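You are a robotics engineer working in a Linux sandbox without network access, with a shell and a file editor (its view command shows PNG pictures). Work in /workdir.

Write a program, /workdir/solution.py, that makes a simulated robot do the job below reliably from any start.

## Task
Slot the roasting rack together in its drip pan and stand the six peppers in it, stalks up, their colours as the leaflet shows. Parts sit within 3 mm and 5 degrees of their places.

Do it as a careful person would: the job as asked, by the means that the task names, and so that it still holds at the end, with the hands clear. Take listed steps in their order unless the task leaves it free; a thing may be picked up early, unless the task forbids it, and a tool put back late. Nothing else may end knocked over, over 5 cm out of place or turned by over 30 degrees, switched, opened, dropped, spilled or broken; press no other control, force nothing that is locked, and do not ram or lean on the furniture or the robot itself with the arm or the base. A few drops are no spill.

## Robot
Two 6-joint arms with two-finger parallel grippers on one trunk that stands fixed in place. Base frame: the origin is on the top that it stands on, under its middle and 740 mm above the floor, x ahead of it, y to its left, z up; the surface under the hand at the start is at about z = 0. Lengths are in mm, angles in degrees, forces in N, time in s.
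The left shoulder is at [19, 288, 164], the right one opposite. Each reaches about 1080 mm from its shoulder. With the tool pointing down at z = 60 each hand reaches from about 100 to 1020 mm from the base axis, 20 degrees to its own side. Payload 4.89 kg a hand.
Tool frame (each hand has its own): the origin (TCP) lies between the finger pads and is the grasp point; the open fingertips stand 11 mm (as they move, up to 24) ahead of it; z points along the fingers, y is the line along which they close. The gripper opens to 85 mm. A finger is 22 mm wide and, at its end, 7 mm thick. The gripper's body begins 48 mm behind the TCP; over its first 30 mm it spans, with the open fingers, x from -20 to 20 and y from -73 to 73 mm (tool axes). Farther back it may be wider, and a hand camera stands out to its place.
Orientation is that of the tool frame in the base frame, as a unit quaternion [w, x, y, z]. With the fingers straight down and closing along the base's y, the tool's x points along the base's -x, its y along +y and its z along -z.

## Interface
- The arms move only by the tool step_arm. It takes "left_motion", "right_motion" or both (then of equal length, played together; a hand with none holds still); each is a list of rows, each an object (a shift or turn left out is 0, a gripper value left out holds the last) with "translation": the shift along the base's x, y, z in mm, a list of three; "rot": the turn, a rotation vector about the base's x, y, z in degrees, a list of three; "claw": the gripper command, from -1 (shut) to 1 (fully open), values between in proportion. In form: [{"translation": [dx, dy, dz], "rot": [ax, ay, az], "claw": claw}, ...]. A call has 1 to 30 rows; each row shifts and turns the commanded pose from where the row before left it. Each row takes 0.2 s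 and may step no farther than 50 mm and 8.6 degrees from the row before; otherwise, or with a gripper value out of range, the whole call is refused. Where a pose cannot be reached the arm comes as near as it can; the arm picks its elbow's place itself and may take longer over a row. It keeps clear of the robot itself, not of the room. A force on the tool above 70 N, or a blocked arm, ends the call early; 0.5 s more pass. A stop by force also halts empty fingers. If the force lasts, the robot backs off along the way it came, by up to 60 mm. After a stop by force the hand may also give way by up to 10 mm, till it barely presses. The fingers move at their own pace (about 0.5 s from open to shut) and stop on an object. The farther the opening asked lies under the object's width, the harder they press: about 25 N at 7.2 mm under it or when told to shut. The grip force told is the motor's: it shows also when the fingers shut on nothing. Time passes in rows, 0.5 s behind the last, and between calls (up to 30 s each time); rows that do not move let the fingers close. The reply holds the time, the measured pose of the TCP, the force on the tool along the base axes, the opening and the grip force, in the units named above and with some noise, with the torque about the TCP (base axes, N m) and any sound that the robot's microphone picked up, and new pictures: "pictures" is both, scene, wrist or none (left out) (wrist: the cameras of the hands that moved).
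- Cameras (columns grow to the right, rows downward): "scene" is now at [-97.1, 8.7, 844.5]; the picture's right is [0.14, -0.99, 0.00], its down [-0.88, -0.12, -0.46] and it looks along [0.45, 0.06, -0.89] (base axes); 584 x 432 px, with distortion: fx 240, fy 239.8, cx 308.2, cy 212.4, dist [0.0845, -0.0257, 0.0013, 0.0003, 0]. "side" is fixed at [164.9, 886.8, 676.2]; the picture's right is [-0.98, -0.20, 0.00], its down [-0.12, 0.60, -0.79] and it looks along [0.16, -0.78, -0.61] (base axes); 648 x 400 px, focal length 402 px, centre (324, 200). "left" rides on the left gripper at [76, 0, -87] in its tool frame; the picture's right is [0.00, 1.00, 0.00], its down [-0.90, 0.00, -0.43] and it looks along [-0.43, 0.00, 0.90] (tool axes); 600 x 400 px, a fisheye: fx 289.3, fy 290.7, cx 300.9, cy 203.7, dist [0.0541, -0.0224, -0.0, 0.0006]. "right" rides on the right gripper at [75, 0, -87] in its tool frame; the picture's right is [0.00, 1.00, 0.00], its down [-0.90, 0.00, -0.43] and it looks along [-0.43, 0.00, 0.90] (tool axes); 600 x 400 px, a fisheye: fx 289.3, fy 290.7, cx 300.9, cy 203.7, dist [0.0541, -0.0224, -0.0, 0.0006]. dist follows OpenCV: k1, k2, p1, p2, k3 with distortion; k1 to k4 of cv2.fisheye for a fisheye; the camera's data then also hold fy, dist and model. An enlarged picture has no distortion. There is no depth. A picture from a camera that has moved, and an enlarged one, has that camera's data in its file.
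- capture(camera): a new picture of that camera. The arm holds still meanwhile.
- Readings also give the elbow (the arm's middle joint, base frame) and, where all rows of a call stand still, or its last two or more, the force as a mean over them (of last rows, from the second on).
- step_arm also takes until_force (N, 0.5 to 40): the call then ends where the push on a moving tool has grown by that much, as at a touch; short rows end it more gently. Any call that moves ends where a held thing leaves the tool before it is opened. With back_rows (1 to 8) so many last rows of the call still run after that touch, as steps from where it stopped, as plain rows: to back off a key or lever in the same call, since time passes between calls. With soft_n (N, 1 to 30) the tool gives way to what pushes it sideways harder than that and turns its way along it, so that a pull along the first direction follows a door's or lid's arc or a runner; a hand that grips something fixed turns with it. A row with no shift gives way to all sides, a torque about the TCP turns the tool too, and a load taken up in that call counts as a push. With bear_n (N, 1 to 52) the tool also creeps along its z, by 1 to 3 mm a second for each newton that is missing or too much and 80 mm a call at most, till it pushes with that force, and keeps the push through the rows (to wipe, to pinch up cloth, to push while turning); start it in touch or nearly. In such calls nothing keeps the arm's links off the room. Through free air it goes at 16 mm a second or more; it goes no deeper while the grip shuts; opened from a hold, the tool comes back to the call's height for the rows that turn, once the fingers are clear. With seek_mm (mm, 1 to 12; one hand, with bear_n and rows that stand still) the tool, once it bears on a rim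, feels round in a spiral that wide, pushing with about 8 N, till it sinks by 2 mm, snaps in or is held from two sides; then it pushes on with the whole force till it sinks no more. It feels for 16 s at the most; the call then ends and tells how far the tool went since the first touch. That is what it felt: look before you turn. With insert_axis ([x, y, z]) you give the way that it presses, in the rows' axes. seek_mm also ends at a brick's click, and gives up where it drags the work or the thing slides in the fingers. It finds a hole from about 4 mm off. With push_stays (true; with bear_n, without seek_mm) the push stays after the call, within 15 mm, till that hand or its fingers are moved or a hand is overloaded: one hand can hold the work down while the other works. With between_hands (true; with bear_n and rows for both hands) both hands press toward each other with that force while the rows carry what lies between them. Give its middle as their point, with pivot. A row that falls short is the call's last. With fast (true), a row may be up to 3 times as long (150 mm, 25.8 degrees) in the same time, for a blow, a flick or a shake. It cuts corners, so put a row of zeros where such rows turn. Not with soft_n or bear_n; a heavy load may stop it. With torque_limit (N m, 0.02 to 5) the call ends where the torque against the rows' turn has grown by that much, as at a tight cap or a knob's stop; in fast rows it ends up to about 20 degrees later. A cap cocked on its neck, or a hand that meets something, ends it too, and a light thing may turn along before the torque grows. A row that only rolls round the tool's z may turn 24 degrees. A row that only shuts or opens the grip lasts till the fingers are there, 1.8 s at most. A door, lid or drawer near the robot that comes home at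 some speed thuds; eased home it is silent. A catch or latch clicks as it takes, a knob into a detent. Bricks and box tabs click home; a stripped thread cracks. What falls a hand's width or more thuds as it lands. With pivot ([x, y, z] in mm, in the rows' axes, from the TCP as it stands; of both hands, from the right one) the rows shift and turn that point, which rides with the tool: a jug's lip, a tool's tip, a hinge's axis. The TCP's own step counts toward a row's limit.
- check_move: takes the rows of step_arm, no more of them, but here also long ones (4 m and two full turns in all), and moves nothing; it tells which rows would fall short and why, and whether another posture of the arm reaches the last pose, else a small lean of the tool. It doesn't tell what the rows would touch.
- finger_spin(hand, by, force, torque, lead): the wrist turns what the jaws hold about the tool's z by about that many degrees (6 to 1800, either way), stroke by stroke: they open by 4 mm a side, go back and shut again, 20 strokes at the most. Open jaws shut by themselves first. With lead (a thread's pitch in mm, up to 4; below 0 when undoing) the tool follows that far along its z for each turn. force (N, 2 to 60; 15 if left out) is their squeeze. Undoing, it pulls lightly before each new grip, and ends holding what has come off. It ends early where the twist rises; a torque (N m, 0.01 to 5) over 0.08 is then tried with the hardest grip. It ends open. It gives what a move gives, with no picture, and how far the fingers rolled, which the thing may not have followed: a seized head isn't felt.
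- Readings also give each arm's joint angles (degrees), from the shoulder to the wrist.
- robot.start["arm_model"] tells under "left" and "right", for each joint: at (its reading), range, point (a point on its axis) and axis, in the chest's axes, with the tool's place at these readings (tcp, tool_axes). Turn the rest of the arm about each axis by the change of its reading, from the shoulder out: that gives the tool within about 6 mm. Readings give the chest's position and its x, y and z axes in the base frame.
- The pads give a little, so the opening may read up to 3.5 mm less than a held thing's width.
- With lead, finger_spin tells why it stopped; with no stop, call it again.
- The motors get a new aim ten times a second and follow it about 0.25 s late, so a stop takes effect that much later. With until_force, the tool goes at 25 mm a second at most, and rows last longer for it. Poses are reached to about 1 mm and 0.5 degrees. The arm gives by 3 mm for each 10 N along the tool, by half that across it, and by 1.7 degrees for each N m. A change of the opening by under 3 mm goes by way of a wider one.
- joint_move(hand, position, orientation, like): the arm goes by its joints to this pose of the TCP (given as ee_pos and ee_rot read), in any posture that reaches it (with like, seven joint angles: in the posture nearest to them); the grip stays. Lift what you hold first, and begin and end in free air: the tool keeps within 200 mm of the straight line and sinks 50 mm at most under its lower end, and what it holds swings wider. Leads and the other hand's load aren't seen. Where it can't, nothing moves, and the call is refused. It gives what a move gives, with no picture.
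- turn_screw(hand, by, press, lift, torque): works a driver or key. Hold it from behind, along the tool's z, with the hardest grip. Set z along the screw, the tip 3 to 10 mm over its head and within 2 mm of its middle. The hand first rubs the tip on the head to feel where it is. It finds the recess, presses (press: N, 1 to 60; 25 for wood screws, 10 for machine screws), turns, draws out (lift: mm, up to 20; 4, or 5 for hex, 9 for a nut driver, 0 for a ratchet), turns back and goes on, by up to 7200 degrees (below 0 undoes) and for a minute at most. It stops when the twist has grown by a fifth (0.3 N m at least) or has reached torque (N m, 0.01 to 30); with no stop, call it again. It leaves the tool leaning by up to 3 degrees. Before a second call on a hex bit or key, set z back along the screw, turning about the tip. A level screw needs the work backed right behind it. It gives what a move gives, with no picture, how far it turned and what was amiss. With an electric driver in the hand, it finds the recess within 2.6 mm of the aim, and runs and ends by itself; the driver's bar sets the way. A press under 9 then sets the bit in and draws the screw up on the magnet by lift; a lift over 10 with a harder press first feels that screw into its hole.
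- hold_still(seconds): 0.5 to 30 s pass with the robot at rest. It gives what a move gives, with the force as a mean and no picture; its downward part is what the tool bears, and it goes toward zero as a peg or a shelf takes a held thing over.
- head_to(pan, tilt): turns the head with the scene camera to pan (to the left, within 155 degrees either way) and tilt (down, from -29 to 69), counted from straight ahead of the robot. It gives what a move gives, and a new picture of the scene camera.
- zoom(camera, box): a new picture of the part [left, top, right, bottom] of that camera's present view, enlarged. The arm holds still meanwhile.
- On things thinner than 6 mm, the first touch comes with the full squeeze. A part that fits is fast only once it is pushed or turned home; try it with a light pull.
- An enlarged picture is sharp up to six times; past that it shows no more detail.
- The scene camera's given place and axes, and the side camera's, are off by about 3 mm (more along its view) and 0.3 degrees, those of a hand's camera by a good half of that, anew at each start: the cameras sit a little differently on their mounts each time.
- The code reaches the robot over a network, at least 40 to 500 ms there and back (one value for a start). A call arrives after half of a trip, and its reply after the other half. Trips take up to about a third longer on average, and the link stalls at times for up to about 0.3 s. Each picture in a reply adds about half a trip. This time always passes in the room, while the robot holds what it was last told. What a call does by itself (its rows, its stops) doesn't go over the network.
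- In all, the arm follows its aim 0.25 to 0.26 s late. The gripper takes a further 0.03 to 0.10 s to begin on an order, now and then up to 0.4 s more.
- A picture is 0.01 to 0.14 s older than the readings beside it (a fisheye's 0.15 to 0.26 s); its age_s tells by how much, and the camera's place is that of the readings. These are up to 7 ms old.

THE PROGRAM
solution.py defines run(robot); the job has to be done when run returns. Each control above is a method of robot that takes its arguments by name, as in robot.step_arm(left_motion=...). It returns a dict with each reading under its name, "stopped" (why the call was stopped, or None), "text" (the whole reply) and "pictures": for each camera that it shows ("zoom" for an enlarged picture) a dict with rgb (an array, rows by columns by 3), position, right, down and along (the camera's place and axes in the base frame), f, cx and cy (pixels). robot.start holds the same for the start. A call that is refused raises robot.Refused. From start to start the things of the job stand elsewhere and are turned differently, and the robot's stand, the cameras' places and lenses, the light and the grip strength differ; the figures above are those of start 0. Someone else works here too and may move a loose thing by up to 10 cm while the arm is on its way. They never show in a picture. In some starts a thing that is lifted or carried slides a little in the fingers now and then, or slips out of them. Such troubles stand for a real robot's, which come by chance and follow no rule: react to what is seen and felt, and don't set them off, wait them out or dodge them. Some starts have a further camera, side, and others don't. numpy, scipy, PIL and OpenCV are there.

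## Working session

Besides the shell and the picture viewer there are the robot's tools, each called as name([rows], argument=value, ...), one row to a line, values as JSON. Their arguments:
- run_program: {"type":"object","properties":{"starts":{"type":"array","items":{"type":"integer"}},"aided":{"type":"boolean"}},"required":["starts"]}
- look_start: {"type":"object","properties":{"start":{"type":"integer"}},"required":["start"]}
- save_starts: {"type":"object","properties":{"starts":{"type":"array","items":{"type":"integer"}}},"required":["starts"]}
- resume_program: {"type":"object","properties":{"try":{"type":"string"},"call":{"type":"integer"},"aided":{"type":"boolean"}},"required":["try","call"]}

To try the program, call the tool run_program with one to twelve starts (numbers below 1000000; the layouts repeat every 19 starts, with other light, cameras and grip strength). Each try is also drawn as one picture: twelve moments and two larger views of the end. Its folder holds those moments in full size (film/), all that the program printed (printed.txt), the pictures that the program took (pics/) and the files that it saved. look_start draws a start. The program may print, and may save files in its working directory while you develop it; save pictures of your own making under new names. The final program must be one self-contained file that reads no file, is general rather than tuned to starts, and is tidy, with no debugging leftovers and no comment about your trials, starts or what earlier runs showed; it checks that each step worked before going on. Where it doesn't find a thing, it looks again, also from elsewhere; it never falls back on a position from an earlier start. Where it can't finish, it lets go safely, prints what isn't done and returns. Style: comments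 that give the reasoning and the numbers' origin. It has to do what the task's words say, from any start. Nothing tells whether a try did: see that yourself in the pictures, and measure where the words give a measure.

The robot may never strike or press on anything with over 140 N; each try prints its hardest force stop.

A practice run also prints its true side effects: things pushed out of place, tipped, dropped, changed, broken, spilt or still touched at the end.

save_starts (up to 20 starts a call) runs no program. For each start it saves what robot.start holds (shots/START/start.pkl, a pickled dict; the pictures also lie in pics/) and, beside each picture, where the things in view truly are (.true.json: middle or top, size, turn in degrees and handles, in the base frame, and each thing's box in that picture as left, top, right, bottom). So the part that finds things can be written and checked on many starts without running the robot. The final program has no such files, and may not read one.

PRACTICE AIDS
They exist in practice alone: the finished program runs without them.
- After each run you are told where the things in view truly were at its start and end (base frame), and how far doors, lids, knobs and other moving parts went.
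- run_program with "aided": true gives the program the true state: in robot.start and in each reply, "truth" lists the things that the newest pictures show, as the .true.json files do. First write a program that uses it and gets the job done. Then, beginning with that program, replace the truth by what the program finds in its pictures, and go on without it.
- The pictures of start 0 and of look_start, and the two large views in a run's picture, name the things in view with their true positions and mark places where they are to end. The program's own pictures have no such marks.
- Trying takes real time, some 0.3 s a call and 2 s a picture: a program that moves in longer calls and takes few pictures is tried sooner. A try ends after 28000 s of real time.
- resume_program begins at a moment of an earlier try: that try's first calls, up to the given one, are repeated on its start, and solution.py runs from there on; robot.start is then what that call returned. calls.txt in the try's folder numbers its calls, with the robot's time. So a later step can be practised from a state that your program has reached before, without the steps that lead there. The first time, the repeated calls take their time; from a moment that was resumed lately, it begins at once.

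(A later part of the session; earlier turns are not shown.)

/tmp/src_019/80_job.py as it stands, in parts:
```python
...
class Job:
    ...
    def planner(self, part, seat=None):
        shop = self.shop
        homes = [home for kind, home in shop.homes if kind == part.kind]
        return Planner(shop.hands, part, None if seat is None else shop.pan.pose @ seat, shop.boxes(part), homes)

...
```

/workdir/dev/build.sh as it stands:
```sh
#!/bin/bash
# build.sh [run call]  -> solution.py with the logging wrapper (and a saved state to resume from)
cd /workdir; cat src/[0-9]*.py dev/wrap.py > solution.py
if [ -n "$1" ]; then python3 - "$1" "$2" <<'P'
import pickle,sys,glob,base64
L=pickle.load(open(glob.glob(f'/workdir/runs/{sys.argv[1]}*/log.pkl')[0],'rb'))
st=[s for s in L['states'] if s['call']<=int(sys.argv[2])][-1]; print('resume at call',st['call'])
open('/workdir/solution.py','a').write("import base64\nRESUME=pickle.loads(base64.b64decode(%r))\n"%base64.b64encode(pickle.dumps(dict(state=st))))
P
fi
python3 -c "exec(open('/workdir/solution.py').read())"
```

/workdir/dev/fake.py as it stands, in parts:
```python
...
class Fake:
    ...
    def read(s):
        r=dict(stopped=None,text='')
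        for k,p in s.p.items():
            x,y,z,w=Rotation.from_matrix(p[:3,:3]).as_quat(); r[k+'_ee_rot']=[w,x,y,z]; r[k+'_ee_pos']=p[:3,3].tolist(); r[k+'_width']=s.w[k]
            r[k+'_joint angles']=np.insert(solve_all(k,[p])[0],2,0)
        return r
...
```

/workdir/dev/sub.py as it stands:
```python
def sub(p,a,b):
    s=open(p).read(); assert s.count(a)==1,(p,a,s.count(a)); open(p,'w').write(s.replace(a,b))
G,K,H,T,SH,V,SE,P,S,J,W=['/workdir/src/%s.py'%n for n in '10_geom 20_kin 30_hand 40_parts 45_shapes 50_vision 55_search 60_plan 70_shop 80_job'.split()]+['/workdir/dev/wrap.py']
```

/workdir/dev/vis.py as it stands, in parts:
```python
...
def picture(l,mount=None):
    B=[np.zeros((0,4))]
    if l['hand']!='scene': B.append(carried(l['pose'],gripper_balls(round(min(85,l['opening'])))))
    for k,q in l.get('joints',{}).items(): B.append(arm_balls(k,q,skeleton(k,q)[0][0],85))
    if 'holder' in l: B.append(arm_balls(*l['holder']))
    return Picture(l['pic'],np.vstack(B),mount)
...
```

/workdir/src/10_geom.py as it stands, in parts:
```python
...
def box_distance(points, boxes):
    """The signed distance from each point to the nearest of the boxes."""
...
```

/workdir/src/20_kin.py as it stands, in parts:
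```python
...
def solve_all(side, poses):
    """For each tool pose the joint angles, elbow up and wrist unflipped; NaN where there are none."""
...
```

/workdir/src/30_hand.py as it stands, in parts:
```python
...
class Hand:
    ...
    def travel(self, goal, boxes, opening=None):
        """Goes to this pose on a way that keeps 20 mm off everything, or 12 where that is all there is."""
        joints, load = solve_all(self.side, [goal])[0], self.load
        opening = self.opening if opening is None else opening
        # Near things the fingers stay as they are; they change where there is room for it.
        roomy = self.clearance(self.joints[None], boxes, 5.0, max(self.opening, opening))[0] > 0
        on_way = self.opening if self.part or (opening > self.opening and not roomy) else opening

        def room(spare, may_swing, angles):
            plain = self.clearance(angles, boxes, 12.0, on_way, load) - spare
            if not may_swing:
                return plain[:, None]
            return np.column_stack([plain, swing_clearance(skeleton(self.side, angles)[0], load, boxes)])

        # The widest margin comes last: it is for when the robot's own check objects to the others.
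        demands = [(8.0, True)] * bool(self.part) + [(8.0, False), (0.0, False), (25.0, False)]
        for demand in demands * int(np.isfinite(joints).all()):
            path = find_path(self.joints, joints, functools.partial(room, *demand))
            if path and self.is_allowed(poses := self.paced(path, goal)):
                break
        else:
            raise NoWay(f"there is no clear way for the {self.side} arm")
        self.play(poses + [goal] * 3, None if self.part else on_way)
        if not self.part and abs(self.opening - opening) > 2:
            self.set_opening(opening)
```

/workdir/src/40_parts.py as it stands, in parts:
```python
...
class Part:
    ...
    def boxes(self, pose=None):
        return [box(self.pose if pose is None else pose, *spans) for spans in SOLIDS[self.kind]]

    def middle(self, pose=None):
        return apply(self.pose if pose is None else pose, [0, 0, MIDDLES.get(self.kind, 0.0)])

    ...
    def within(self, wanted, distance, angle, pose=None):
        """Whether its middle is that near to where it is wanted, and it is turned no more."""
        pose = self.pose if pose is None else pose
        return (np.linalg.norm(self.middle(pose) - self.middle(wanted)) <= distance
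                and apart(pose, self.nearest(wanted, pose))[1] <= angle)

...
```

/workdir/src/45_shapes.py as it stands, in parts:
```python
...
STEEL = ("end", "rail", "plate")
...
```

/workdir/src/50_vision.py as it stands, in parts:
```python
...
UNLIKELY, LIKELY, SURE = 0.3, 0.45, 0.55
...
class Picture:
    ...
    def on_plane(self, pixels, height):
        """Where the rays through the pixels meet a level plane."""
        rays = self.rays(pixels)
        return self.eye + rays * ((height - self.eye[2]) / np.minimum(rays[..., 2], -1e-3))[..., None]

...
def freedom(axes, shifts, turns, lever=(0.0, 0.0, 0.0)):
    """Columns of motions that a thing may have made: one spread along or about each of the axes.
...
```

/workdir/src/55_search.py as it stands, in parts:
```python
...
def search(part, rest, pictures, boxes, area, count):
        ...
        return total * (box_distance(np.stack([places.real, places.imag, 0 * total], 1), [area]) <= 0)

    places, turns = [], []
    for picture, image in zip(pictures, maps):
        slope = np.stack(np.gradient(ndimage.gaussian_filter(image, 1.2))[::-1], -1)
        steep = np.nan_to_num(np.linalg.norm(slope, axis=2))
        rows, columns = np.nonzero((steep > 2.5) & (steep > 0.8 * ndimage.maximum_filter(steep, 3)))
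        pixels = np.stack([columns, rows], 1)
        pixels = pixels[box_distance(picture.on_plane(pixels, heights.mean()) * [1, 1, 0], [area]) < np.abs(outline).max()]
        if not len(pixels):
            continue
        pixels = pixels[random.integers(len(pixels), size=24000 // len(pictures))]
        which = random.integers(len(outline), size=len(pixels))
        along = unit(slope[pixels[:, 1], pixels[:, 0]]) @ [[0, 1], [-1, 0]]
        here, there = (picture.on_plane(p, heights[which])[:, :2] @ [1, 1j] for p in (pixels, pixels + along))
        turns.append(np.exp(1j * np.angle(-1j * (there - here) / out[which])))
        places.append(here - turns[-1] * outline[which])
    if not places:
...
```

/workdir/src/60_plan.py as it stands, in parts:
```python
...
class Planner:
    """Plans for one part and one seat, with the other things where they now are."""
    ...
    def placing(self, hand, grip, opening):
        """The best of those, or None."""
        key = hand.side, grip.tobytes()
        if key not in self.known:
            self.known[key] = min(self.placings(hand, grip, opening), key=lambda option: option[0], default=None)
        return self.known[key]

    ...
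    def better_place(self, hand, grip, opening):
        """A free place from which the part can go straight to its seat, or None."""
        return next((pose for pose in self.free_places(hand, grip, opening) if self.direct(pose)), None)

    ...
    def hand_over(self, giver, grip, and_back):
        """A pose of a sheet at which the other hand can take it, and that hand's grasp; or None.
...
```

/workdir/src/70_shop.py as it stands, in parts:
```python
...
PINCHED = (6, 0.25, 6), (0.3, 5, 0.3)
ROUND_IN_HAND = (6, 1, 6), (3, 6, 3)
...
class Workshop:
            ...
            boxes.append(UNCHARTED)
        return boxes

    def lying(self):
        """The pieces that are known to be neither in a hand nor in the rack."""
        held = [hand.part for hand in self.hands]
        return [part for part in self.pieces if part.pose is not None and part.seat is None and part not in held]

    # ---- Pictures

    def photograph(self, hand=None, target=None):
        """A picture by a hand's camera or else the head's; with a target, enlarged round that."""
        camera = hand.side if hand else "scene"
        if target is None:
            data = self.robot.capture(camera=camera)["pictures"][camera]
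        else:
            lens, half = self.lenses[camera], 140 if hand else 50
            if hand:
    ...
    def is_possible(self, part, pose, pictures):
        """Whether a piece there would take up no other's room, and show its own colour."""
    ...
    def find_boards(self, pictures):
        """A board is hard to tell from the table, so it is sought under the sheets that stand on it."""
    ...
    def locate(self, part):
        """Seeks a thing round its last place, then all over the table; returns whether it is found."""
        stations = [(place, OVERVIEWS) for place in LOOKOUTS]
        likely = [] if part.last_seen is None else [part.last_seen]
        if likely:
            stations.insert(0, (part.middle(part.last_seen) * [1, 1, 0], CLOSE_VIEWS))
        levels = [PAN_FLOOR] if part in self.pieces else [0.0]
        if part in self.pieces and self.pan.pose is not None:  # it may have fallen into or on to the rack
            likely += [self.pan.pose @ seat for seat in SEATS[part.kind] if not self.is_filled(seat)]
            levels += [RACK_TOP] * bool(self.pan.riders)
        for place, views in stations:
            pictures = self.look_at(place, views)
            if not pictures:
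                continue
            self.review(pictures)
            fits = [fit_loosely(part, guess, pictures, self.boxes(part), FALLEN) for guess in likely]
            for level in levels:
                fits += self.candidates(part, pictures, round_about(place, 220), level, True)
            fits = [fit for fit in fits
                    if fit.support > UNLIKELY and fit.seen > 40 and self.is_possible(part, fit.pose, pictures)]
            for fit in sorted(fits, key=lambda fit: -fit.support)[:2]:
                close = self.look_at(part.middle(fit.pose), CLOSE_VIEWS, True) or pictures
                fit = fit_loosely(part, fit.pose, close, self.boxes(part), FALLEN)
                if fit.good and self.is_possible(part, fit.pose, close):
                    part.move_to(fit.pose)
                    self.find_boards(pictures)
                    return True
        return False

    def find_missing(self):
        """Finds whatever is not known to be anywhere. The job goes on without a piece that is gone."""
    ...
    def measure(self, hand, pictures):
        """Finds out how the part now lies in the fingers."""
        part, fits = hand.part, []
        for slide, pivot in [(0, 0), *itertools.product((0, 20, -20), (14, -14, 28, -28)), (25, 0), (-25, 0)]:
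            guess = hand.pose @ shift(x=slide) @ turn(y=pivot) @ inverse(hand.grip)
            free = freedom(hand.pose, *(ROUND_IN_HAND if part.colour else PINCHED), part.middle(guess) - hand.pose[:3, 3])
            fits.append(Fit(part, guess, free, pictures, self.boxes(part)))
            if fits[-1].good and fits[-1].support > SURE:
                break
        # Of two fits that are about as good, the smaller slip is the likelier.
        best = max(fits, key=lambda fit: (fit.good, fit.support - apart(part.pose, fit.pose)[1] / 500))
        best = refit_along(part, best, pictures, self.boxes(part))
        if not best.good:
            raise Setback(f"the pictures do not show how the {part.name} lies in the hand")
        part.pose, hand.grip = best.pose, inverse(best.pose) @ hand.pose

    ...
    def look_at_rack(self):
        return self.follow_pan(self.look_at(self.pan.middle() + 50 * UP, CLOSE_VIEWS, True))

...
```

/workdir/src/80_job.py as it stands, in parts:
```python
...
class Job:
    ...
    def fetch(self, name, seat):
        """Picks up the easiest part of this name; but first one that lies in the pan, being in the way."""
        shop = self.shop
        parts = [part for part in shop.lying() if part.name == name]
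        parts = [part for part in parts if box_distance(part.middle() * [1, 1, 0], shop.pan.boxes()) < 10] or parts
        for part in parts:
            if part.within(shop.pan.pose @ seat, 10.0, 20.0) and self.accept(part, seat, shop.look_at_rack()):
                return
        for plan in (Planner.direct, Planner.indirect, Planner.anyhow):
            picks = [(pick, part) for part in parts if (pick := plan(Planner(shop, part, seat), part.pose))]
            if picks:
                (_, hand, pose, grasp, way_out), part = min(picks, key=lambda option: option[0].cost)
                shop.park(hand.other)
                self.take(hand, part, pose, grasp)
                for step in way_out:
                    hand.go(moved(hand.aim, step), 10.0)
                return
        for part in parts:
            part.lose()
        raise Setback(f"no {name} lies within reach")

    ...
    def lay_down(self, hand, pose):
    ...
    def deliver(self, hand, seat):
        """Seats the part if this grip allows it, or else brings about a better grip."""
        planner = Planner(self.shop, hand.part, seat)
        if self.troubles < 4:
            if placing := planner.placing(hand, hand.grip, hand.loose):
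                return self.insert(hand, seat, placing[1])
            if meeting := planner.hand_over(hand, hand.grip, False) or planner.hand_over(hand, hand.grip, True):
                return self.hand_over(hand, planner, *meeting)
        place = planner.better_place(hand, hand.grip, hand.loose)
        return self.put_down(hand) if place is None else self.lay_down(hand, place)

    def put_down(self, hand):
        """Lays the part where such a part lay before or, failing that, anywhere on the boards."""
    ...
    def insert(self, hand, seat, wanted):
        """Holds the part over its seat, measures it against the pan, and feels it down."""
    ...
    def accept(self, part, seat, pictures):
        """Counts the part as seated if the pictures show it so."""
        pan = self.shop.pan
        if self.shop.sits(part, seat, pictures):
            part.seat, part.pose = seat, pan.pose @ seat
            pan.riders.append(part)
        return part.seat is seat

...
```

```bash
cd /workdir; python3 - <<'E'
exec(open('dev/sub.py').read())
sub(H,'''        joints, load = solve_all(self.side, [goal])[0], self.load
        opening =''','''        self.aim = self.pose  # stops leave the commanded pose a few mm from the one reckoned here
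        joints, load = solve_all(self.side, [goal])[0], self.load
        opening =''')
sub(S,'''                if fit.good and self.is_possible(part, fit.pose, close):
                    part.move_to''','''                # A sheet's few straight edges also fit the rack's and the pan's, but never all round.
                is_sheet = part.kind in STEEL
                convincing = fit.support > SURE and fit.seen > 90 * len(close) if is_sheet else fit.good
                if convincing and self.is_possible(part, fit.pose, close):
                    part.move_to''')
sub(S,'''        self.find_boards(pictures)
        self.homes =''','''        self.find_boards(pictures)
        self.find_missing()
        self.homes =''')
sub(S,'''    # ---- Pictures
''','''    def has_strayed(self, part):
        return all(np.linalg.norm(part.middle() - part.middle(home)) > 15
                   for kind, home in self.homes if kind == part.kind)

    # ---- Pictures
''')
sub(J,'''        """Picks up the easiest part of this name; but first one that lies in the pan, being in the way."""
        shop = self.shop
        parts = [part for part in shop.lying() if part.name == name]
        parts = [part for part in parts if box_distance(part.middle() * [1, 1, 0], shop.pan.boxes()) < 10] or parts
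        for part in parts:
            if part.within(shop.pan.pose @ seat, 10.0, 20.0) and self.accept(part, seat, shop.look_at_rack()):
                return
        for plan in (Planner.direct, Planner.indirect, Planner.anyhow):
            picks = [(pick, part) for part in parts if''','''        """Picks up the easiest part of this name; but first a stray, which the rack may later shut in."""
        shop = self.shop
        parts = [part for part in shop.lying() if part.name == name]
        strays = [part for part in parts if shop.has_strayed(part)]
        for part in strays:
            if part.within(shop.pan.pose @ seat, 10.0, 20.0) and self.accept(part, seat, shop.look_at_rack()):
                return
        groups = strays, [part for part in parts if part not in strays]
        for group, plan in itertools.product(groups, (Planner.direct, Planner.indirect, Planner.anyhow)):
            picks = [(pick, part) for part in group if''')
sub(J,'''        planner = Planner(self.shop, hand.part, seat)
        if self.troubles < 4:
            if placing := planner.placing(hand, hand.grip, hand.loose):
                return self.insert(hand, seat, placing[1])
            if meeting := planner.hand_over(hand, hand.grip, False) or planner.hand_over(hand, hand.grip, True):
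                return self.hand_over(hand, planner, *meeting)
        place = planner.better_place(hand, hand.grip, hand.loose)
        return self.put_down(hand) if place is None else self.lay_down(hand, place)
''','''        planner, grip, trusted = Planner(self.shop, hand.part, seat), hand.grip, self.troubles < 4
        if trusted and (placing := planner.placing(hand, grip, hand.loose)):
            self.insert(hand, seat, placing[1])
        elif trusted and (meeting := planner.hand_over(hand, grip, False) or planner.hand_over(hand, grip, True)):
            self.hand_over(hand, planner, *meeting)
        elif (place := planner.better_place(hand, grip, hand.loose)) is not None:
            self.lay_down(hand, place)
        else:
            self.put_down(hand)
''')
E
grep -n "STEEL" src/*.py; awk 'length>120 {print FILENAME": "FNR": "length}' src/*.py; cat dev/wrap.py | head -80
```

```text
src/45_shapes.py:120:STEEL = ("end", "rail", "plate")
src/45_shapes.py:123:         "leaflet": (-0.2, 0.0, 0.8)} | dict.fromkeys(STEEL, (-0.4, 0.0, 1.0))
src/45_shapes.py:144:        tinted = (rank.min(1) < 0.6) & ((rank.max(1) > 0.6) | (kind not in STEEL))
src/70_shop.py:251:                is_sheet = part.kind in STEEL
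src/80_job.py:268:        return ([(kind, seat) for kind in STEEL for seat in SEATS[kind]]
src/55_search.py: 42: 123
src/70_shop.py: 326: 122


# ======== development wrapper: logs only ========
import pickle,time,traceback,os,sys
np.set_printoptions(precision=1,suppress=True,linewidth=200,floatmode='fixed')
class D:
    out=None; t=0; calls=0; truth=[]; pics=[]; fits=[]; states=[]; cpu0=0; known={}; moves=[]; limit=1100; hands=True; setbacks=0
def print(*a): D.setbacks+=str(a[0]).startswith('Setback')+3*('nowhere' in str(a[0])); D.out.write('%5.0f #%d '%(D.t,D.calls)+' '.join(map(str,a))+'\n'); D.out.flush()
NAMES={'pan':'drip pan','end':'rack end','rail':'rack rail','plate':'holed plate','leaflet':'roasting rack leaflet'}
CEN=dict(end=(0,0,41),rail=(0,0,16),plate=(0,0,14),pepper=(0,0,47.5),pan=(0,0,12.5),leaflet=(0,96,133))
def terr(part,pose,truth=None):
    c=apply(pose,CEN.get(part.kind,(0,0,11.5))); T=[t for t in (truth or D.truth) if t['name']==NAMES.get(part.kind,part.name)]
    if not T: return 'at %s'%c
    t=min(T,key=lambda t:np.linalg.norm(t['centre']-c)); e=c-t['centre']
    y=(heading(pose)-t['yaw']+90)%180-90 if not part.colour else (np.degrees(np.arctan2(pose[1,2],pose[0,2]))-t['yaw']+180)%360-180 if t['tilt']>30 else 0
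    return '%serr%s yaw%.1f lean%.1f/%d'%('!!' if np.linalg.norm(e)>2.5 else '',e,y,lean(pose),t['tilt'])
class Proxy:
    def __init__(s,r): s.r=r; s.start=r.start; s.Refused=r.Refused
    def __getattr__(s,n):
        def f(**k):
            if D.calls>D.limit or D.setbacks>14: D.limit=1e9; D.setbacks=-1e9; raise KeyError('abort')
            t0=D.t; D.calls+=1; r=getattr(s.r,n)(**k); D.t=r.get('time_s',D.t); D.last=r
            if n=='step_arm':
                D.text=r['text']
                side='left' if 'left_motion' in k else 'right'
                D.moves.append((D.calls,D.t,side,len(k[side+'_motion']),k.get('until_force'),r[side+'_ee_pos'],r[side+'_width'],r[side+'_wrist_force'],r['stopped'],r['left_joint angles'],r['right_joint angles']))
                if r['stopped'] and 'until_force' not in k: print('   STOP',r['stopped'][:160],r[side+'_ee_pos'],r[side+'_wrist_force'])
                if not r['stopped'] and D.hands and len(k[side+'_motion'])>3 and r['time_s']-t0<0.2*len(k[side+'_motion']): print('   EARLY',r['text'][:300].replace('\n',' | '))
                snd=[l for l in r['text'].split('\n') if 'sound' in l.lower() or 'thud' in l.lower()]
                if snd: print('   SOUND',snd[0][:120])
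            elif n=='check_move':
                if 'every row' not in r['text']: print('   CHECK',r['text'][:200])
            elif r.get('truth'): D.truth=r['truth']
            return r
        return f
def wrap(cls,name,after=None,before=None):
    f=getattr(cls,name)
    def g(*a,**k):
        b=before(*a,**k) if before else None
        r=f(*a,**k)
        if after: after(r,b,*a,**k)
        return r
    setattr(cls,name,g)
def _photo(r,b,s,hand=None,target=None):
    r.id=len(D.pics); r.truth=D.last.get('truth') or []
    D.pics.append(dict(call=D.calls,t=D.t,cam='zoom' if target is not None else hand.side if hand else 'scene',side=hand.side if hand else 'scene',balls=r.robot_balls.astype('f4'),mount=hand.mount if hand else None,truth=r.truth))
wrap(Workshop,'photograph',_photo)
def _fit(r,b,s,part,guess,free,pictures,boxes):
    s.no=len(D.fits); s.truth=[t for p in pictures for t in p.truth]; D.fit=s
    D.fits.append(dict(call=D.calls,kind=part.kind,colour=part.colour,riders=[(q.kind,q.colour,q.seat) for q in part.riders],guess=guess,free=free,pics=[(p.id,p.pose,p.slack) for p in pictures],boxes=boxes,pose=s.pose,support=s.support,seen=s.seen,by=sys._getframe(2).f_code.co_name+'<'+sys._getframe(3).f_code.co_name))
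    by=D.fits[-1]['by']
    if by.split('<')[0] in('sits',) or by.endswith('<take') or (by.endswith('<follow_pan') and (s.support<.52 or not part.within(s.pose,1,.5))) or (by.endswith('<locate') and s.support>.3):
        who=by.replace('fit_loosely<','').split('<')[0]
        print('     fit%d %s %s s%.2f n%d moved%s %s'%(s.no,who,part.name,s.support,s.seen,part.middle(s.pose)-part.middle(guess),terr(part,s.pose,s.truth)))
wrap(Fit,'__init__',_fit)
_measure=Workshop.measure
def measure(s,h,pictures):
    n=len(D.fits); old=h.part.pose
    try: _measure(s,h,pictures)
    finally:
        k=max(range(n,len(D.fits)),key=lambda k:D.fits[k]['support']); f=D.fits[k]; p=h.part
        print('     fit%d(%d) measure %s s%.2f n%d moved%s %.1fdeg %s'%(k,len(D.fits)-n,p.name,f['support'],f['seen'],p.middle(f['pose'])-p.middle(old),apart(old,p.nearest(f['pose'],old))[1],terr(p,f['pose'],[t for q in pictures for t in q.truth])))
Workshop.measure=measure
wrap(Hand,'creep',lambda r,b,h,way,goal,ds:print('     creep',r,*difference(way(goal,ds[-1]),h.pose)))
def _found(r,b,s,parts,pictures,level):
    for p in parts:
        f=[f for f in D.fits[b:] if f['pose'] is p.pose]
        print('  found',p.name,'s%.2f n%d'%(f[0]['support'],f[0]['seen']) if f else '',terr(p,p.pose,[t for q in pictures for t in q.truth]) if p.pose is not None else 'NONE !!')
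wrap(Workshop,'find',_found,lambda *a:len(D.fits))
wrap(Workshop,'find_boards',lambda r,b,s,pics:[print('  board',p.name,terr(p,p.pose,[t for q in pics for t in q.truth]) if p.pose is not None else None) for p in s.boards])
wrap(Workshop,'read_leaflet',lambda r,b,s:print('  colours',r))
wrap(Workshop,'locate',lambda r,b,s,p:print('  located',p.name,r,terr(p,p.pose) if r else ''),lambda s,p:print('  locate',p.name))
wrap(Workshop,'take_view',lambda r,b,s,h,p,v,*a:r or print('  NO VIEW',h.side,p.mean(0),v))
_cal=calibrate
def calibrate(pan,views,boxes):
    r=_cal(pan,views,boxes); print('  calibrated',r[1],[len(v) for v in views],terr(pan,pan.pose)); return r
wrap(Job,'take',lambda r,b,s,h,p,pose,g:print('   gripped w=%.1f'%h.opening),lambda s,h,p,pose,g:print(' take',p.name,h.side,'cost %.0f'%g.cost,'at',p.middle(),'tip',apply(g.pose,[0,0,22]),'dir',g.pose[:3,2]*10,'touch'*int(g.by_touch),'cpu %.0f'%time.process_time()))
for n in('insert','hand_over','lay_down','put_down'): wrap(Job,n,None,lambda s,h,*a,n=n:print(' '+n,h.side,h.part.name))
wrap(Job,'lower',lambda r,b,s,h,seat,place:print('   lower',r,'height %.1f w=%.1f'%(s.height(h.part,seat),h.opening)))
wrap(Hand,'feel',lambda r,b,h,goal,force,step:r and print('     touch f%.0f short %.1f'%(force,apart(h.pose,goal)[0]),D.last[h.side+'_wrist_force']))
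```

```bash
cd /workdir; cat src/10_geom.py src/40_parts.py
```

```text
import contextlib
import functools
import itertools
from typing import NamedTuple

import cv2
import numpy as np
from scipy import linalg, ndimage
from scipy.spatial.transform import Rotation

# --------------------------------------------------------------------------------------------
# Poses. Lengths are in mm and angles in degrees; a pose is a 4 x 4 matrix.
# --------------------------------------------------------------------------------------------

UP = np.array([0.0, 0.0, 1.0])
DOWN = np.diag([-1.0, 1.0, -1.0, 1.0])  # fingers straight down, closing along y


def shift(x=0.0, y=0.0, z=0.0):
    pose = np.eye(4)
    pose[:3, 3] = x, y, z
    return pose


def turn(x=0.0, y=0.0, z=0.0):
    pose = np.eye(4)
    pose[:3, :3] = cv2.Rodrigues(np.radians([x, y, z]))[0]
    return pose


def inverse(pose):
    back = np.eye(4)
    back[:3, :3] = pose[:3, :3].T
    back[:3, 3] = -pose[:3, :3].T @ pose[:3, 3]
    return back


def apply(pose, points):
    return np.asarray(points, float) @ pose[:3, :3].T + pose[:3, 3]


def apply_all(poses, points):
    """The points in each of the poses."""
    return np.einsum("nij,mj->nmi", poses[:, :3, :3], points) + poses[:, None, :3, 3]


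def unit(vector):
    vector = np.asarray(vector, float)
    return vector / np.maximum(np.linalg.norm(vector, axis=-1, keepdims=True), 1e-9)


def frame(origin, z_axis, x_hint):
    """The pose with this z axis whose x axis comes nearest to the hint."""
    z_axis = unit(z_axis)
    y_axis = unit(np.cross(z_axis, x_hint))
    pose = shift(*origin)
    pose[:3, :3] = np.stack([np.cross(y_axis, z_axis), y_axis, z_axis], 1)
    return pose


def difference(start, end):
    """The shift and the rotation vector, along the base's axes, from one pose to another."""
    rotation = Rotation.from_matrix(end[:3, :3] @ start[:3, :3].T)
    return end[:3, 3] - start[:3, 3], rotation.as_rotvec(degrees=True)


def apart(start, end):
    """The distance and the angle between two poses."""
    step, spin = difference(start, end)
    return float(np.linalg.norm(step)), float(np.linalg.norm(spin))


def moved(pose, step, spin=(0.0, 0.0, 0.0)):
    """The pose shifted along the base's axes and turned about its own origin."""
    new = turn(*spin) @ pose
    new[:3, 3] = pose[:3, 3] + step
    return new


def raised(pose, height):
    return shift(z=height) @ pose


def backed(pose, distance):
    """A tool pose drawn back along its own axis."""
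    return pose @ shift(z=-distance)


def about(point, rotation):
    return shift(*point) @ rotation @ shift(*-np.asarray(point, float))


def line(start, end, step_mm, step_deg):
    """Evenly spaced poses after start, up to and including end."""
    step, spin = difference(start, end)
    count = int(np.ceil(max(np.linalg.norm(step) / step_mm, np.linalg.norm(spin) / step_deg, 1e-6)))
    return [moved(start, step * k / count, spin * k / count) for k in range(1, count + 1)]


def heading(pose):
    return float(np.degrees(np.arctan2(pose[1, 0], pose[0, 0])))


def lean(pose):
    """How far the pose's z axis is from pointing straight up."""
    return float(np.degrees(np.arccos(np.clip(pose[2, 2], -1.0, 1.0))))


def box(pose, x, y, z):
    """A solid box, given by its spans in the frame of pose, as (centre pose, half sizes)."""
    spans = np.array([x, y, z], float)
    return pose @ shift(*spans.mean(1)), np.abs(spans[:, 1] - spans[:, 0]) / 2


def box_distance(points, boxes):
    """The signed distance from each point to the nearest of the boxes."""
    nearest = np.full(points.shape[:-1], 1e4)
    for pose, half in boxes:
        out = np.abs((points - pose[:3, 3]) @ pose[:3, :3]) - half
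        inside = np.minimum(out.max(-1), 0.0)
        nearest = np.minimum(nearest, np.linalg.norm(np.maximum(out, 0.0), axis=-1) + inside)
    return nearest


def top(solid):
    pose, half = solid
    return pose[2, 3] + np.abs(pose[2, :3]) @ half


def ground(points, boxes):
    """The height of whatever is uppermost at each point's place: a box's top, or the table."""
    height = np.zeros(len(points))
    for solid in boxes:
        level = np.column_stack([points[:, :2], np.full(len(points), solid[0][2, 3])])
        over = box_distance(level, [solid]) < 1.0
        height[over] = np.maximum(height[over], top(solid))
    return height


def hidden(eye, points, boxes):
    """Which of the points one of the boxes hides from the eye."""
    blocked = np.zeros(len(points), bool)
    for pose, half in boxes:
        origin = (eye - pose[:3, 3]) @ pose[:3, :3]
        ray = (points - eye) @ pose[:3, :3]
        ray[np.abs(ray) < 1e-9] = 1e-9
        low, high = (-half - origin) / ray, (half - origin) / ray
        enter, leave = np.minimum(low, high).max(1), np.maximum(low, high).min(1)
        blocked |= (enter < leave) & (enter < 1.0) & (leave > 0.0)
    return blocked


# --------------------------------------------------------------------------------------------
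# The parts, as measured in enlarged hand-camera pictures. Each has its origin in the middle of
# its underside, x along its length and z up; a pepper has it at its tip, with z to the stalk.
# --------------------------------------------------------------------------------------------

SHEET = 4.0  # thickness of the ends and rails
PAN_FLOOR, SOCKET_TOP, SOCKET_X = 5.0, 25.0, 95.0
END_SHOULDER, END_HEIGHT, NOTCH_Y = 60.0, 82.0, 54.0
RAIL_HEIGHT = 32.0
RACK_TOP = PAN_FLOOR + END_SHOULDER  # ends and rails are flush here and carry the plate
PLATE_THICKNESS, FIN_TOP = 3.0, 28.0
HOLES = [(x, y) for y in (32.0, -32.0) for x in (-56.0, 0.0, 56.0)]
HOLE_RADIUS = 14.9
BOARD_TOP = 10.0
COLOURS = ("red", "yellow", "green")
# A pepper's radius along its axis, from the tip to the calyx.
PEPPER_Z = np.array([0.0, 2.0, 5.0, 10.0, 18.0, 26.0, 38.0, 48.0, 58.0, 64.0, 70.0, 74.0, 76.0])
PEPPER_RADIUS = np.array([0.5, 3.5, 5.7, 7.9, 10.0, 11.6, 13.0, 14.2, 15.5, 16.0, 15.3, 13.0, 9.0])
PEPPER_SEAT = 48.5  # where it is as wide as a hole
STALK = 4.5  # its thickness

SOLIDS = {
    "pan": [((-125, 125), (-85, 85), (0, PAN_FLOOR))]
    + [((-125, 125), (s * 80, s * 85), (0, 12.5)) for s in (-1, 1)]
    + [((s * 120, s * 125), (-85, 85), (0, 12.5)) for s in (-1, 1)]
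    + [((s * 87.5, s * 102.5), (t * 32, t * 73.5), (0, SOCKET_TOP)) for s in (-1, 1) for t in (-1, 1)],
    "end": [((-68, 68), (-2, 2), (0, END_SHOULDER)), ((-16, 16), (-2, 2), (END_SHOULDER, END_HEIGHT))],
    "rail": [((-110, 110), (-2, 2), (0, RAIL_HEIGHT))],
    "plate": [((-108, 108), (-64, 64), (0, PLATE_THICKNESS)), ((-24, 24), (-3, 3), (0, FIN_TOP))],
    "pepper": [((-9, 9), (-9, 9), (0, 20)), ((-13, 13), (-13, 13), (20, 48)),
               ((-15, 15), (-15, 15), (48, 76)), ((-4, 4), (-4, 4), (76, 94))],
    "pepper board": [((-135, 135), (-125, 125), (0, BOARD_TOP))]
    + [((-39, 135), (s * 120, s * 125), (0, 17.5)) for s in (-1, 1)]
    + [((x, x + 5), (-125, 125), (0, 17.5)) for x in (-39, 130)]
    + [((x - 9, x + 9), (-50, 50), (0, 24)) for x in (-115, -68)],
    "rack board": [((-125, 125), (-125, 125), (0, BOARD_TOP))]
    + [((-60, 60), (y - 9, y + 9), (0, 22)) for y in (-100, -52)],
    # The leaning sheet with its stand as a flight of steps, and the wall behind it.
    "leaflet": [((-212, 212), (z / 2, 195), (z, z + 45)) for z in range(0, 270, 45)]
    + [((-1500, 1500), (195, 400), (0, 1500))],
}
MIDDLES = {"pan": 5.0, "end": 41.0, "rail": 16.0, "plate": 3.0, "pepper": 47.5}
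SHEET_OF_LEAFLET = turn(x=63)  # A3, with x to its right and y to its top

# Where the parts belong, in the pan's frame.
SEATS = {"end": [shift(x, 0, PAN_FLOOR) @ turn(z=90) for x in (-SOCKET_X, SOCKET_X)],
         "rail": [shift(0, y, RACK_TOP - RAIL_HEIGHT) for y in (NOTCH_Y, -NOTCH_Y)],
         "plate": [shift(z=RACK_TOP)],
         "pepper": [shift(*hole, RACK_TOP + PLATE_THICKNESS - PEPPER_SEAT) for hole in HOLES]}
# How far above its seat a part can first touch the rack on its way down.
ENTRY = {"end": SOCKET_TOP - PAN_FLOOR, "rail": RAIL_HEIGHT, "plate": END_HEIGHT - END_SHOULDER,
         "pepper": PEPPER_SEAT}
# How far above its seat it is let go. A pepper then still has play in its hole, and rights itself.
DROP = {"end": 0.0, "rail": 0.0, "plate": 0.0, "pepper": 7.0}
HOVER = 30.0  # more than ENTRY, while it is not yet known how far it has slid in the fingers


class Part:
    def __init__(self, kind, colour=None):
        self.kind, self.colour = kind, colour
        self.name = f"{colour} {kind}" if colour else kind
        self.tint = TINTS[colour or kind]
        self.pose = None  # while it is not known where it is
        self.last_seen = None
        self.seat = None  # its pose in the pan's frame, once it sits there
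        self.riders = []  # the parts that sit in it

    def move_to(self, pose):
        self.pose = pose
        for rider in self.riders:
            rider.pose = pose @ rider.seat

    def lose(self):
        self.last_seen = self.pose
        for part in [self] + self.riders:
            part.pose = None

    def boxes(self, pose=None):
        return [box(self.pose if pose is None else pose, *spans) for spans in SOLIDS[self.kind]]

    def middle(self, pose=None):
        return apply(self.pose if pose is None else pose, [0, 0, MIDDLES.get(self.kind, 0.0)])

    def lowest(self, pose=None):
        balls = carried(self.pose if pose is None else pose, self.balls)
        return (balls[:, 2] - balls[:, 3]).min()

    def alike(self, pose):
        """The poses that look the same as this one. A lying pepper's first has its x axis up."""
        if self.kind != "pepper":
            return [pose, pose @ turn(z=180)]
        level = frame(pose[:3, 3], pose[:3, 2], UP if lean(pose) > 30 else [1, 0, 0])
        return [level @ turn(z=roll) for roll in range(0, 360, 20)]

    def nearest(self, wanted, pose=None):
        """The look-alike of the wanted pose that takes the least turning."""
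        pose = self.pose if pose is None else pose
        if self.kind == "pepper":
            return frame(wanted[:3, 3], wanted[:3, 2], pose[:3, 0])
        return min(self.alike(wanted), key=lambda same: apart(pose, same)[1])

    def within(self, wanted, distance, angle, pose=None):
        """Whether its middle is that near to where it is wanted, and it is turned no more."""
        pose = self.pose if pose is None else pose
        return (np.linalg.norm(self.middle(pose) - self.middle(wanted)) <= distance
                and apart(pose, self.nearest(wanted, pose))[1] <= angle)

    def balls(self):
        """The part as balls (x, y, z, radius) in its own frame, for when it is carried."""
        if self.kind == "pepper":
            heights = np.array([6.0, 14.0, 24.0, 36.0, 48.0, 62.0])
            radii = np.interp(heights, PEPPER_Z, PEPPER_RADIUS)
            return np.array([(0, 0, z, r) for z, r in zip(heights, radii)] + [(0, 0, 88, 6)])
        spans = SOLIDS[self.kind][0]
        axes = [np.linspace(low + 1.5, high - 1.5, int(np.ceil((high - low) / 16)) + (high - low > 5))
                for low, high in spans]
        return np.array([(*point, 1.5) for point in itertools.product(*axes)])
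```

```bash
cd /workdir; ls src; python3 - <<'E'
exec(open('dev/sub.py').read())
sub(SE,'''        pixels = pixels[box_distance(picture.on_plane(pixels, heights.mean()) * [1, 1, 0], [area]) < np.abs(outline).max()]
''','''        outside = box_distance(picture.on_plane(pixels, heights.mean()) * [1, 1, 0], [area])
        pixels = pixels[outside < np.abs(outline).max()]
''')
sub(S,'''        part, fits = hand.part, []
''','''        part, fits = hand.part, []
        spreads = ROUND_IN_HAND if part.colour else PINCHED
''')
sub(S,'''freedom(hand.pose, *(ROUND_IN_HAND if part.colour else PINCHED), part''','''freedom(hand.pose, *spreads, part''')
E
cat src/60_plan.py; cat dev/smoke0.py
```

```text
10_geom.py
20_kin.py
30_hand.py
40_parts.py
45_shapes.py
50_vision.py
55_search.py
60_plan.py
70_shop.py
80_job.py


# --------------------------------------------------------------------------------------------
# Planning: which hand takes a part where, and how it gets to its seat
# --------------------------------------------------------------------------------------------

HALF_FINGER = 11.0


class Grasp(NamedTuple):
    cost: float
    pose: np.ndarray  # of the tool, in the part's frame
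    width: float  # of the part between the pads
    opening: float  # on the way in
    by_touch: bool = False  # whether the fingertips have to go right down to what it lies on


def tipped(tilt, width):
    """From the fingertips' foremost corner to the tool, leaning in the plane of the pads."""
    return (shift(z=-HALF_FINGER * abs(np.sin(np.radians(tilt)))) @ turn(y=tilt)
            @ shift(z=-fingertip(width)))


@functools.cache
def standard_grasps(kind):
    """The ways to hold a part that do not depend on how it lies, the best first.

    Steel is pinched by its faces: best deep, square and near the middle, where its weight has no
    lever. A pepper is taken at its widest, from the stalk's side, with the pads 7 mm past its axis."""
    if kind == "pepper":
        return [Grasp(abs(slant - 45) / 3 + flip / 40,
                      shift(z=64) @ turn(y=slant) @ DOWN @ turn(z=flip) @ shift(z=-16), 31.5, 39.0)
                for slant in (45, 60, 75, 83) for flip in (0, 180)]
    offsets, tips, tilts = {
        "end": ((0, 17, 34, 52), (36.0,), (0, 20, 40)),
        "rail": ((0, 15, 30, 45, 60, 75, 88, 98), (5.0, 15.5), (0, 15, 30, 40, 50, 60)),
        "plate": ((0,), (PLATE_THICKNESS + 2,), (0, 15, 30))}[kind]
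    sides = [np.eye(4)] + [shift(z=SOLIDS[kind][0][2][1]) @ turn(y=180)] * (kind != "plate")
    own, grasps = Part(kind).boxes(np.eye(4)), []
    for x, tip, tilt, flip, side in itertools.product(
            {sign * x for x in offsets for sign in (1, -1)}, tips,
            {sign * tilt for tilt in tilts for sign in (1, -1)}, (0, 180), sides):
        pose = side @ shift(x, 0, tip) @ DOWN @ turn(z=flip) @ tipped(tilt, SHEET)
        lever = abs(apply(pose, [0, 0, 14])[0])
        balls = carried(pose, gripper_balls(24))
        if lever < 103 and (box_distance(balls[:, :3], own) - balls[:, 3]).min() > 1:
            grasps.append(Grasp(0.6 * lever + 0.4 * abs(tilt) + 0.8 * (tip - tips[0]), pose, 5.0, 24.0))
    return sorted(grasps, key=lambda grasp: grasp.cost)


def makeshift_grasps(kind):
    """More ways to hold a pepper that has rolled into a corner: anywhere along it, or by its stalk.

    The pads go only 3 mm past its axis. They meet it at their edge, 11 mm toward its thick end."""
    for z, slant, flip in itertools.product((64, 45, 25, 88) * (kind == "pepper"), range(30, 151, 15), (0, 180)):
        width = 2 * np.interp(min(z + HALF_FINGER, 64), PEPPER_Z, PEPPER_RADIUS) if z < PEPPER_Z[-1] else STALK
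        pose = shift(z=z) @ turn(y=slant) @ DOWN @ turn(z=flip) @ shift(z=3 - fingertip(width))
        yield Grasp(20 + abs(z - 60) + abs(slant - 80) / 3, pose, width, max(width + 7, 22))


# Points (x, z) on opposite edges of a sheet, between which it may be clamped; an end's tab is last.
SPANS = {"end": [((x, 0), (x, END_SHOULDER)) for x in (-33, 33)] + [((-16, 72), (16, 72))],
         "rail": [((x, 0), (x, RAIL_HEIGHT)) for x in (0, 20, -20, 40, -40, 55, -55, 68, -68, 78, -78, 98, -98)]}


def clamps(part, boxes):
    """The ways to take a sheet that lies flat or leans low: by two opposite edges, from above.

    The hand may roll with the sheet's lean, so that one finger stays over what that leans on."""
    down = -part.pose[:3, 1] * np.sign(part.pose[2, 1])
    for span in SPANS.get(part.kind, []) * int(down[2] < -0.6):
        corners = apply(part.pose, [(x, y, z) for x, z in span for y in (-2, 2)])
        square = frame(corners.mean(0), down, np.cross(corners[2] - corners[0], down))
        lever = abs(apply(inverse(square), part.middle())[0])
        below = [solid for solid in boxes if top(solid) < corners[:, 2].max() + 3]
        lowest = 0.9 * corners[corners[:, 2].argmin()] + 0.1 * corners.mean(0)
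        gap = corners[:, 2].min() - ground(lowest[None], below)[0]
        slope = np.degrees(np.arctan(-square[2, 1] / square[2, 2]))
        for roll in np.linspace(slope, 0, 1 + int(abs(slope) / 6)):
            axes = square @ turn(x=roll)
            local = apply(inverse(axes), corners)
            # Within 3 mm of what lies under it, the lower edge is taken to rest on that.
            width, edge = np.ptp(local[:, 1]), local[:, 2].max() + gap * (abs(gap) < 3)
            opening = min(width + (14 if roll == slope else 9), FULL_OPENING)
            depth = edge + 6
            for side in (-1, 1):
                tip = apply(axes, [(0, side * y, 0) for y in (width / 2, width / 2 + 7, opening / 2 + 7)])
                depth = min(depth, (tip[:2, 2].min() - ground(tip, below).max() - 1.5) / -axes[2, 2])
            if depth < edge - 3.5:  # the pads would pass over its edge
                continue
            for tilt, flip in itertools.product((0, 15, -15, 30, -30, 45, -45), (0, 180)):
                tool = axes @ shift(z=depth) @ turn(z=flip) @ tipped(tilt, width)
                yield Grasp(20 + 0.4 * lever + abs(tilt) + 10 * max(edge - 1.5 - depth, 0),
                            inverse(part.pose) @ tool, width, opening, depth < edge + 5)


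def strain(joints):
    """A cost for joints within 12 degrees of their limits, where a small correction may not be possible."""
    return np.maximum(12 - np.minimum(joints - JOINT_LOW, JOINT_HIGH - joints), 0).sum()


def way_in(part, place):
    """The tool's poses from over a seat down to where the part is let go, and back out from there."""
    release = raised(place, DROP[part.kind])
    return [raised(place, ENTRY[part.kind] + HOVER), release, backed(release, APPROACH)]


def side_by_side(first, second):
    """Whether two hands can hold a sheet like this, and either can come and go."""
    pairs = (first, second), (backed(first, APPROACH), second), (first, backed(second, APPROACH))
    fingers = [apply(pose, [(0, 0, -20), (0, 0, 16)]) for pose in (first, second)]  # middle lines
    return (first[:3, 2] @ second[:3, 2] > -0.6 and segment_distance(*fingers) > 3 * HALF_FINGER
            and all(hands_clearance(*pair) > 4 for pair in pairs))


# Where a sheet may be handed over, with z pointing up between the two hands; the squarest first.
MEETINGS = np.array([
    shift(*point) @ turn(z=z + 90) @ turn(x, y)
    for point in itertools.product((220, 300, 380), range(-200, 401, 100), (140, 200))
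    for x, y, z in sorted(itertools.product((0, 25, -25), (0, 25, -25), range(-90, 91, 30)), key=np.linalg.norm)])


class Pick(NamedTuple):
    cost: float
    hand: Hand
    pose: np.ndarray  # of the part, as one of its look-alikes
    grasp: Grasp
    way_out: list  # the steps that lift it off its place


class Planner:
    """Plans for one part and one seat, with the other things where they now are."""

    def __init__(self, shop, part, seat=None):
        self.shop, self.part, self.boxes = shop, part, shop.boxes(part)
        self.seat = None if seat is None else shop.pan.pose @ seat
        self.known = {}

    def placings(self, hand, grip, opening):
        """The seat's look-alikes to which this grip can bring the part, each after its cost.

        With less than 3 mm of room, the errors may add up to an opening finger nudging the rack."""
        load = carried(inverse(grip), self.part.balls)
        for seat in self.part.alike(self.seat):
            way = way_in(self.part, seat @ grip)
            room = hand.reaches(way[1:2], self.boxes, opening)
            if room > 0:
                room = min(hand.reaches(way, self.boxes, opening), hand.reaches(way[:2], [], opening, load))
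            if room > 0:
                joints = solve_all(hand.side, way[1:2])[0]
                cramped = 3 * max(7 - room, 0) + 15 * max(3 - room, 0) + strain(joints)
                yield cramped + np.abs(joints - hand.joints).sum() / 40 + self.shop.jitter(), seat

    def placing(self, hand, grip, opening):
        """The best of those, or None."""
        key = hand.side, grip.tobytes()
            self.known[key] = min(self.placings(hand, grip, opening), key=lambda option: option[0], default=None)

    def picks(self, pose, more=(), margin=0.0):
        """The ways to pick the part up from this pose, roughly the best first."""
        part, options = self.part, []
        grasps = [*standard_grasps(part.kind), *clamps(part, self.boxes), *more]
        for same in part.alike(pose) if part.colour else [pose]:
            for grasp in grasps:
                tool = same @ grasp.pose
                if tool[2, 2] < -0.3:
                    options.append((grasp.cost + 40 * abs(tool[2, 1]) + self.shop.jitter(), same, grasp, tool))
        for cost, same, grasp, tool in sorted(options, key=lambda option: option[0]):
            for hand in self.shop.hands:
                room = hand.reaches([tool], self.boxes, grasp.width)
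                if room > margin:
                    way = [backed(tool, APPROACH), tool, raised(tool, LIFT)]
                    room = min(room, hand.reaches(way, self.boxes, grasp.opening))
                load = carried(inverse(grasp.pose), part.balls)
                if room > margin and (way_out := hand.way_out(tool, self.boxes, grasp.width, load)):
                    cramped = 3 * max(2.5 - room, 0) + strain(solve_all(hand.side, [tool])[0])
                    yield Pick(cost + cramped, hand, same, grasp, way_out)

    def direct(self, pose):
        """The best pick after which the same hand can seat the part, or None."""
        best = None
        for pick in self.picks(pose):
            if best and pick.cost > best.cost - 8:
                break
            placing = self.placing(pick.hand, pick.grasp.pose, pick.grasp.opening)
            if placing and (not best or pick.cost + placing[0] < best.cost):
                best = pick._replace(cost=pick.cost + placing[0])
        return best

    def indirect(self, pose):
        """The best pick after which the part can be handed over or laid down better, or None."""
        picks = list(itertools.islice(self.picks(pose), 40))
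        for and_back, pick in itertools.product((False, True), picks):
            if self.hand_over(pick.hand, pick.grasp.pose, and_back):
                return pick
        return next((pick for pick in picks[:8]
                     if self.better_place(pick.hand, pick.grasp.pose, pick.grasp.opening) is not None), None)

    def anyhow(self, pose):
        """A pick that at least gets the part out of where it lies, or None. The fingers may graze."""
        picks = itertools.islice(self.picks(pose, makeshift_grasps(self.part.kind), -1.5), 30)
        return min(picks, key=lambda pick: pick.cost, default=None)

    def free_places(self, hand, grip, opening):
        """The poses in which the hand can lay the part where such a part lay before, nearest first."""
        part = self.part
        homes = [home for kind, home in self.shop.homes if kind == part.kind]
        for home in sorted(homes, key=lambda home: np.linalg.norm(part.middle(home) - part.middle())):
            for yaw in (0, 180, 30, 150, -30, -150, 90, -90) if part.colour else (0,):
                pose = about(part.middle(home), turn(z=yaw)) @ home
                balls = carried(raised(pose, 4.0 if part.colour else 16.0), part.balls)
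                if (box_distance(balls[:, :3], self.boxes) - balls[:, 3]).min() < 1:
                    continue
                for same in sorted(part.alike(pose), key=lambda same: (same @ grip)[2, 2])[:2]:
                    tool = same @ grip
                    if hand.reaches([raised(tool, LIFT), tool, backed(tool, APPROACH)], self.boxes, opening) > 0:
                        yield same
                        break

    def any_places(self, hand):
        """The poses in which the hand, fingers down, can rest the part on the boards; lowest first."""
        tools = []
        for (_, home), yaw in itertools.product(self.shop.homes, range(0, 360, 45)):
            tool = shift(*home[:2, 3]) @ turn(z=yaw) @ DOWN
            balls = carried(tool, np.vstack([hand.load, gripper_balls(round(hand.loose))]))
            tools.append(raised(tool, (ground(balls[:, :3], self.boxes) - balls[:, 2] + balls[:, 3]).max() + 2))
        for tool in sorted(tools, key=lambda tool: tool[2, 3]):
            if hand.reaches([raised(tool, LIFT), tool], self.boxes, hand.loose) > 0:
                yield tool @ inverse(hand.grip)

    def better_place(self, hand, grip, opening):
        """A free place from which the part can go straight to its seat, or None."""
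        return next((pose for pose in self.free_places(hand, grip, opening) if self.direct(pose)), None)

    def takeovers(self, giver, grip, and_back):
        """The grasps that leave room for the giver's and lead to the seat; if need be, by way of
        handing the part back."""
        for grasp in standard_grasps(self.part.kind):
            if not side_by_side(grip, grasp.pose):
                continue
            if self.placing(giver.other, grasp.pose, grasp.opening):
                yield grasp
            elif and_back and grasp.cost > 25 and next(self.takeovers(giver.other, grasp.pose, False), None):
                yield grasp

    def can_meet(self, giver, grip, grasp, pose, margin):
        give, take = pose @ grip, pose @ grasp.pose
        joints = solve_all(giver.side, [give]), solve_all(giver.other.side, [take])
        return (np.isfinite(joints).all()
                and giver.other.reaches([take, backed(take, APPROACH)], self.boxes, 40, other=joints[0]) > margin
                and giver.reaches([give, backed(give, APPROACH)], self.boxes, 45, other=joints[1]) > margin
                and giver.reaches([give], self.boxes, 45, carried(inverse(grip), self.part.balls)) > margin)

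    def hand_over(self, giver, grip, and_back):
        """A pose of a sheet at which the other hand can take it, and that hand's grasp; or None.

        The hands meet low and near to where the part is, each coming down from its own side."""
        if self.part.kind not in ("end", "rail"):
            return None
        away = np.linalg.norm(MEETINGS[:, :3, 3] - self.part.middle() * [1, 1, 0], axis=1)
        meetings = MEETINGS[np.argsort(away + 5 * self.shop.jitter(len(away)), kind="stable")]
        load = carried(inverse(grip), self.part.balls)
        for grasp in itertools.islice(self.takeovers(giver, grip, and_back), 0, 16, 2):
            wrists = backed(grip, 150)[:3, 3], backed(grasp.pose, 150)[:3, 3]
            poses = meetings @ inverse(frame(self.part.middle(np.eye(4)), -grip[:3, 2] - grasp.pose[:3, 2],
                                             (wrists[1] - wrists[0]) * MIRROR[giver.side][1]))
            poses = poses[((poses @ grip)[:, 2, 2] < 0.1) & ((poses @ grasp.pose)[:, 2, 2] < 0.1)]
            poses = poses[sweep_clearance(apply_all(poses, self.part.balls[:, :3])).min(1) > 0]
            give, take = solve_all(giver.side, poses @ grip), solve_all(giver.other.side, poses @ grasp.pose)
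            fine = np.flatnonzero(np.isfinite(give + take).all(1))
            arms = skeleton(giver.side, give[fine])[1], skeleton(giver.other.side, take[fine])[1]
            for pose in poses[fine[np.minimum(body_clearance(*arms), body_clearance(*arms[::-1])) > 3]][:150]:
                balls = carried(pose, self.part.balls)[:, :3]
                if (min(box_distance(balls, self.boxes).min(), balls[:, 2].min()) > 40
                        and swing_clearance((pose @ grip)[None], load, self.boxes)[0] > 0
                        and self.can_meet(giver, grip, grasp, pose, 3.0)):
                    return pose, grasp
        return None


def filling_order(shop):
    """The empty holes, in an order that leaves the hands room beside the peppers that stand already.

    It is worked out backward: last comes the hole that is reached in most good ways between all others."""
    pepper, seats = Part("pepper", COLOURS[0]), SEATS["pepper"]
    holes, order = [hole for hole, seat in enumerate(seats) if not shop.is_filled(seat)], []

    def ways(hole):
        planner = Planner(shop, pepper, seats[hole])
        for other in set(holes) - {hole}:
            planner.boxes += pepper.boxes(shop.pan.pose @ seats[other])
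        return sum(np.exp(-cost / 20) for hand in shop.hands for grasp in standard_grasps("pepper")[::4]
                   for cost, _ in planner.placings(hand, grasp.pose, grasp.opening))

    while len(holes) > 1:
        order.insert(0, max(holes, key=ways))
        holes.remove(order[0])
    return holes + order
# the survey's moves on the fake robot, with things known one after another
exec(open('/workdir/dev/fake.py').read())
import time
for r in sys.argv[1:]:
    R=Run(r); job,F=job_at(R,R.L['states'][0]['call']); s=job.shop
    for h in s.hands:
        F.p[h.side]=shift(545,130 if h.side=='left' else -300,325)@DOWN; h.note(F.read()); h.aim=h.pose
    keep=[p.pose for p in s.pieces]
    for p in s.pieces: p.pose=None
    s.photograph=lambda *a:1; t=time.process_time()
    for h in s.hands: s.park(h)
    print(r,[len(s.look_at(s.pan.middle(),PAN_VIEWS,hand=h)) for h in s.hands],[len(s.look_at(p,OVERVIEWS)) for p in LOOKOUTS],'%.0f s'%(time.process_time()-t))
```

```bash
cd /workdir; python3 - <<'E'
exec(open('dev/sub.py').read())
sub(G,'''import contextlib
import functools''','''"""Slots the roasting rack together in its drip pan and stands the six peppers in it.

The leaflet's order is kept: two ends, two rails, the holed plate, then the peppers by colour.
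Every part goes the same way. It is found by its edges in the hand cameras' pictures, and gripped
so that the same grip also reaches its seat (or else it is handed over, or laid down better). Over
the seat both hand cameras measure it against the pan, which takes out the cameras' errors and any
sliding in the fingers. It is felt down, let go, and counts as seated only once pictures show it so.
A step that fails raises Setback: the hands withdraw, what is lost is sought, and it is tried anew.
"""

import contextlib
import functools''')
E
dev/build.sh; time python3 dev/smoke0.py 026_start145; time timeout 400 python3 dev/sim.py 0 2 026_start145 2>&1 | tail -20
```

```text
026_start145 [5, 5] [2, 2, 2, 2, 2] 5 s
start145 |e Tl0 Il r13.6 |e Tr0 Ir r21.0 |r Tr37 Ir r6.4 |r Tl61 Hl@[380 400 140] Tr8 Ir r22.6 |p Tl0 Il r16.6 order[1, 0, 3, 2, 4, 5][6s] | Tl0 Il r5.1a-99 | Tl0 Il r10.8 | Tr0 Ir r8.3 | Tr10 Lr Tl0 Il r8.2 | Tl10 Il r10.3a100 | Tl0 Il r10.8 park 48 gap 16 rail in l/l housing cpu 47
real	0m5.571s
user	0m5.379s
sys	0m0.294s

real	0m48.337s
user	0m47.748s
sys	0m0.345s
```

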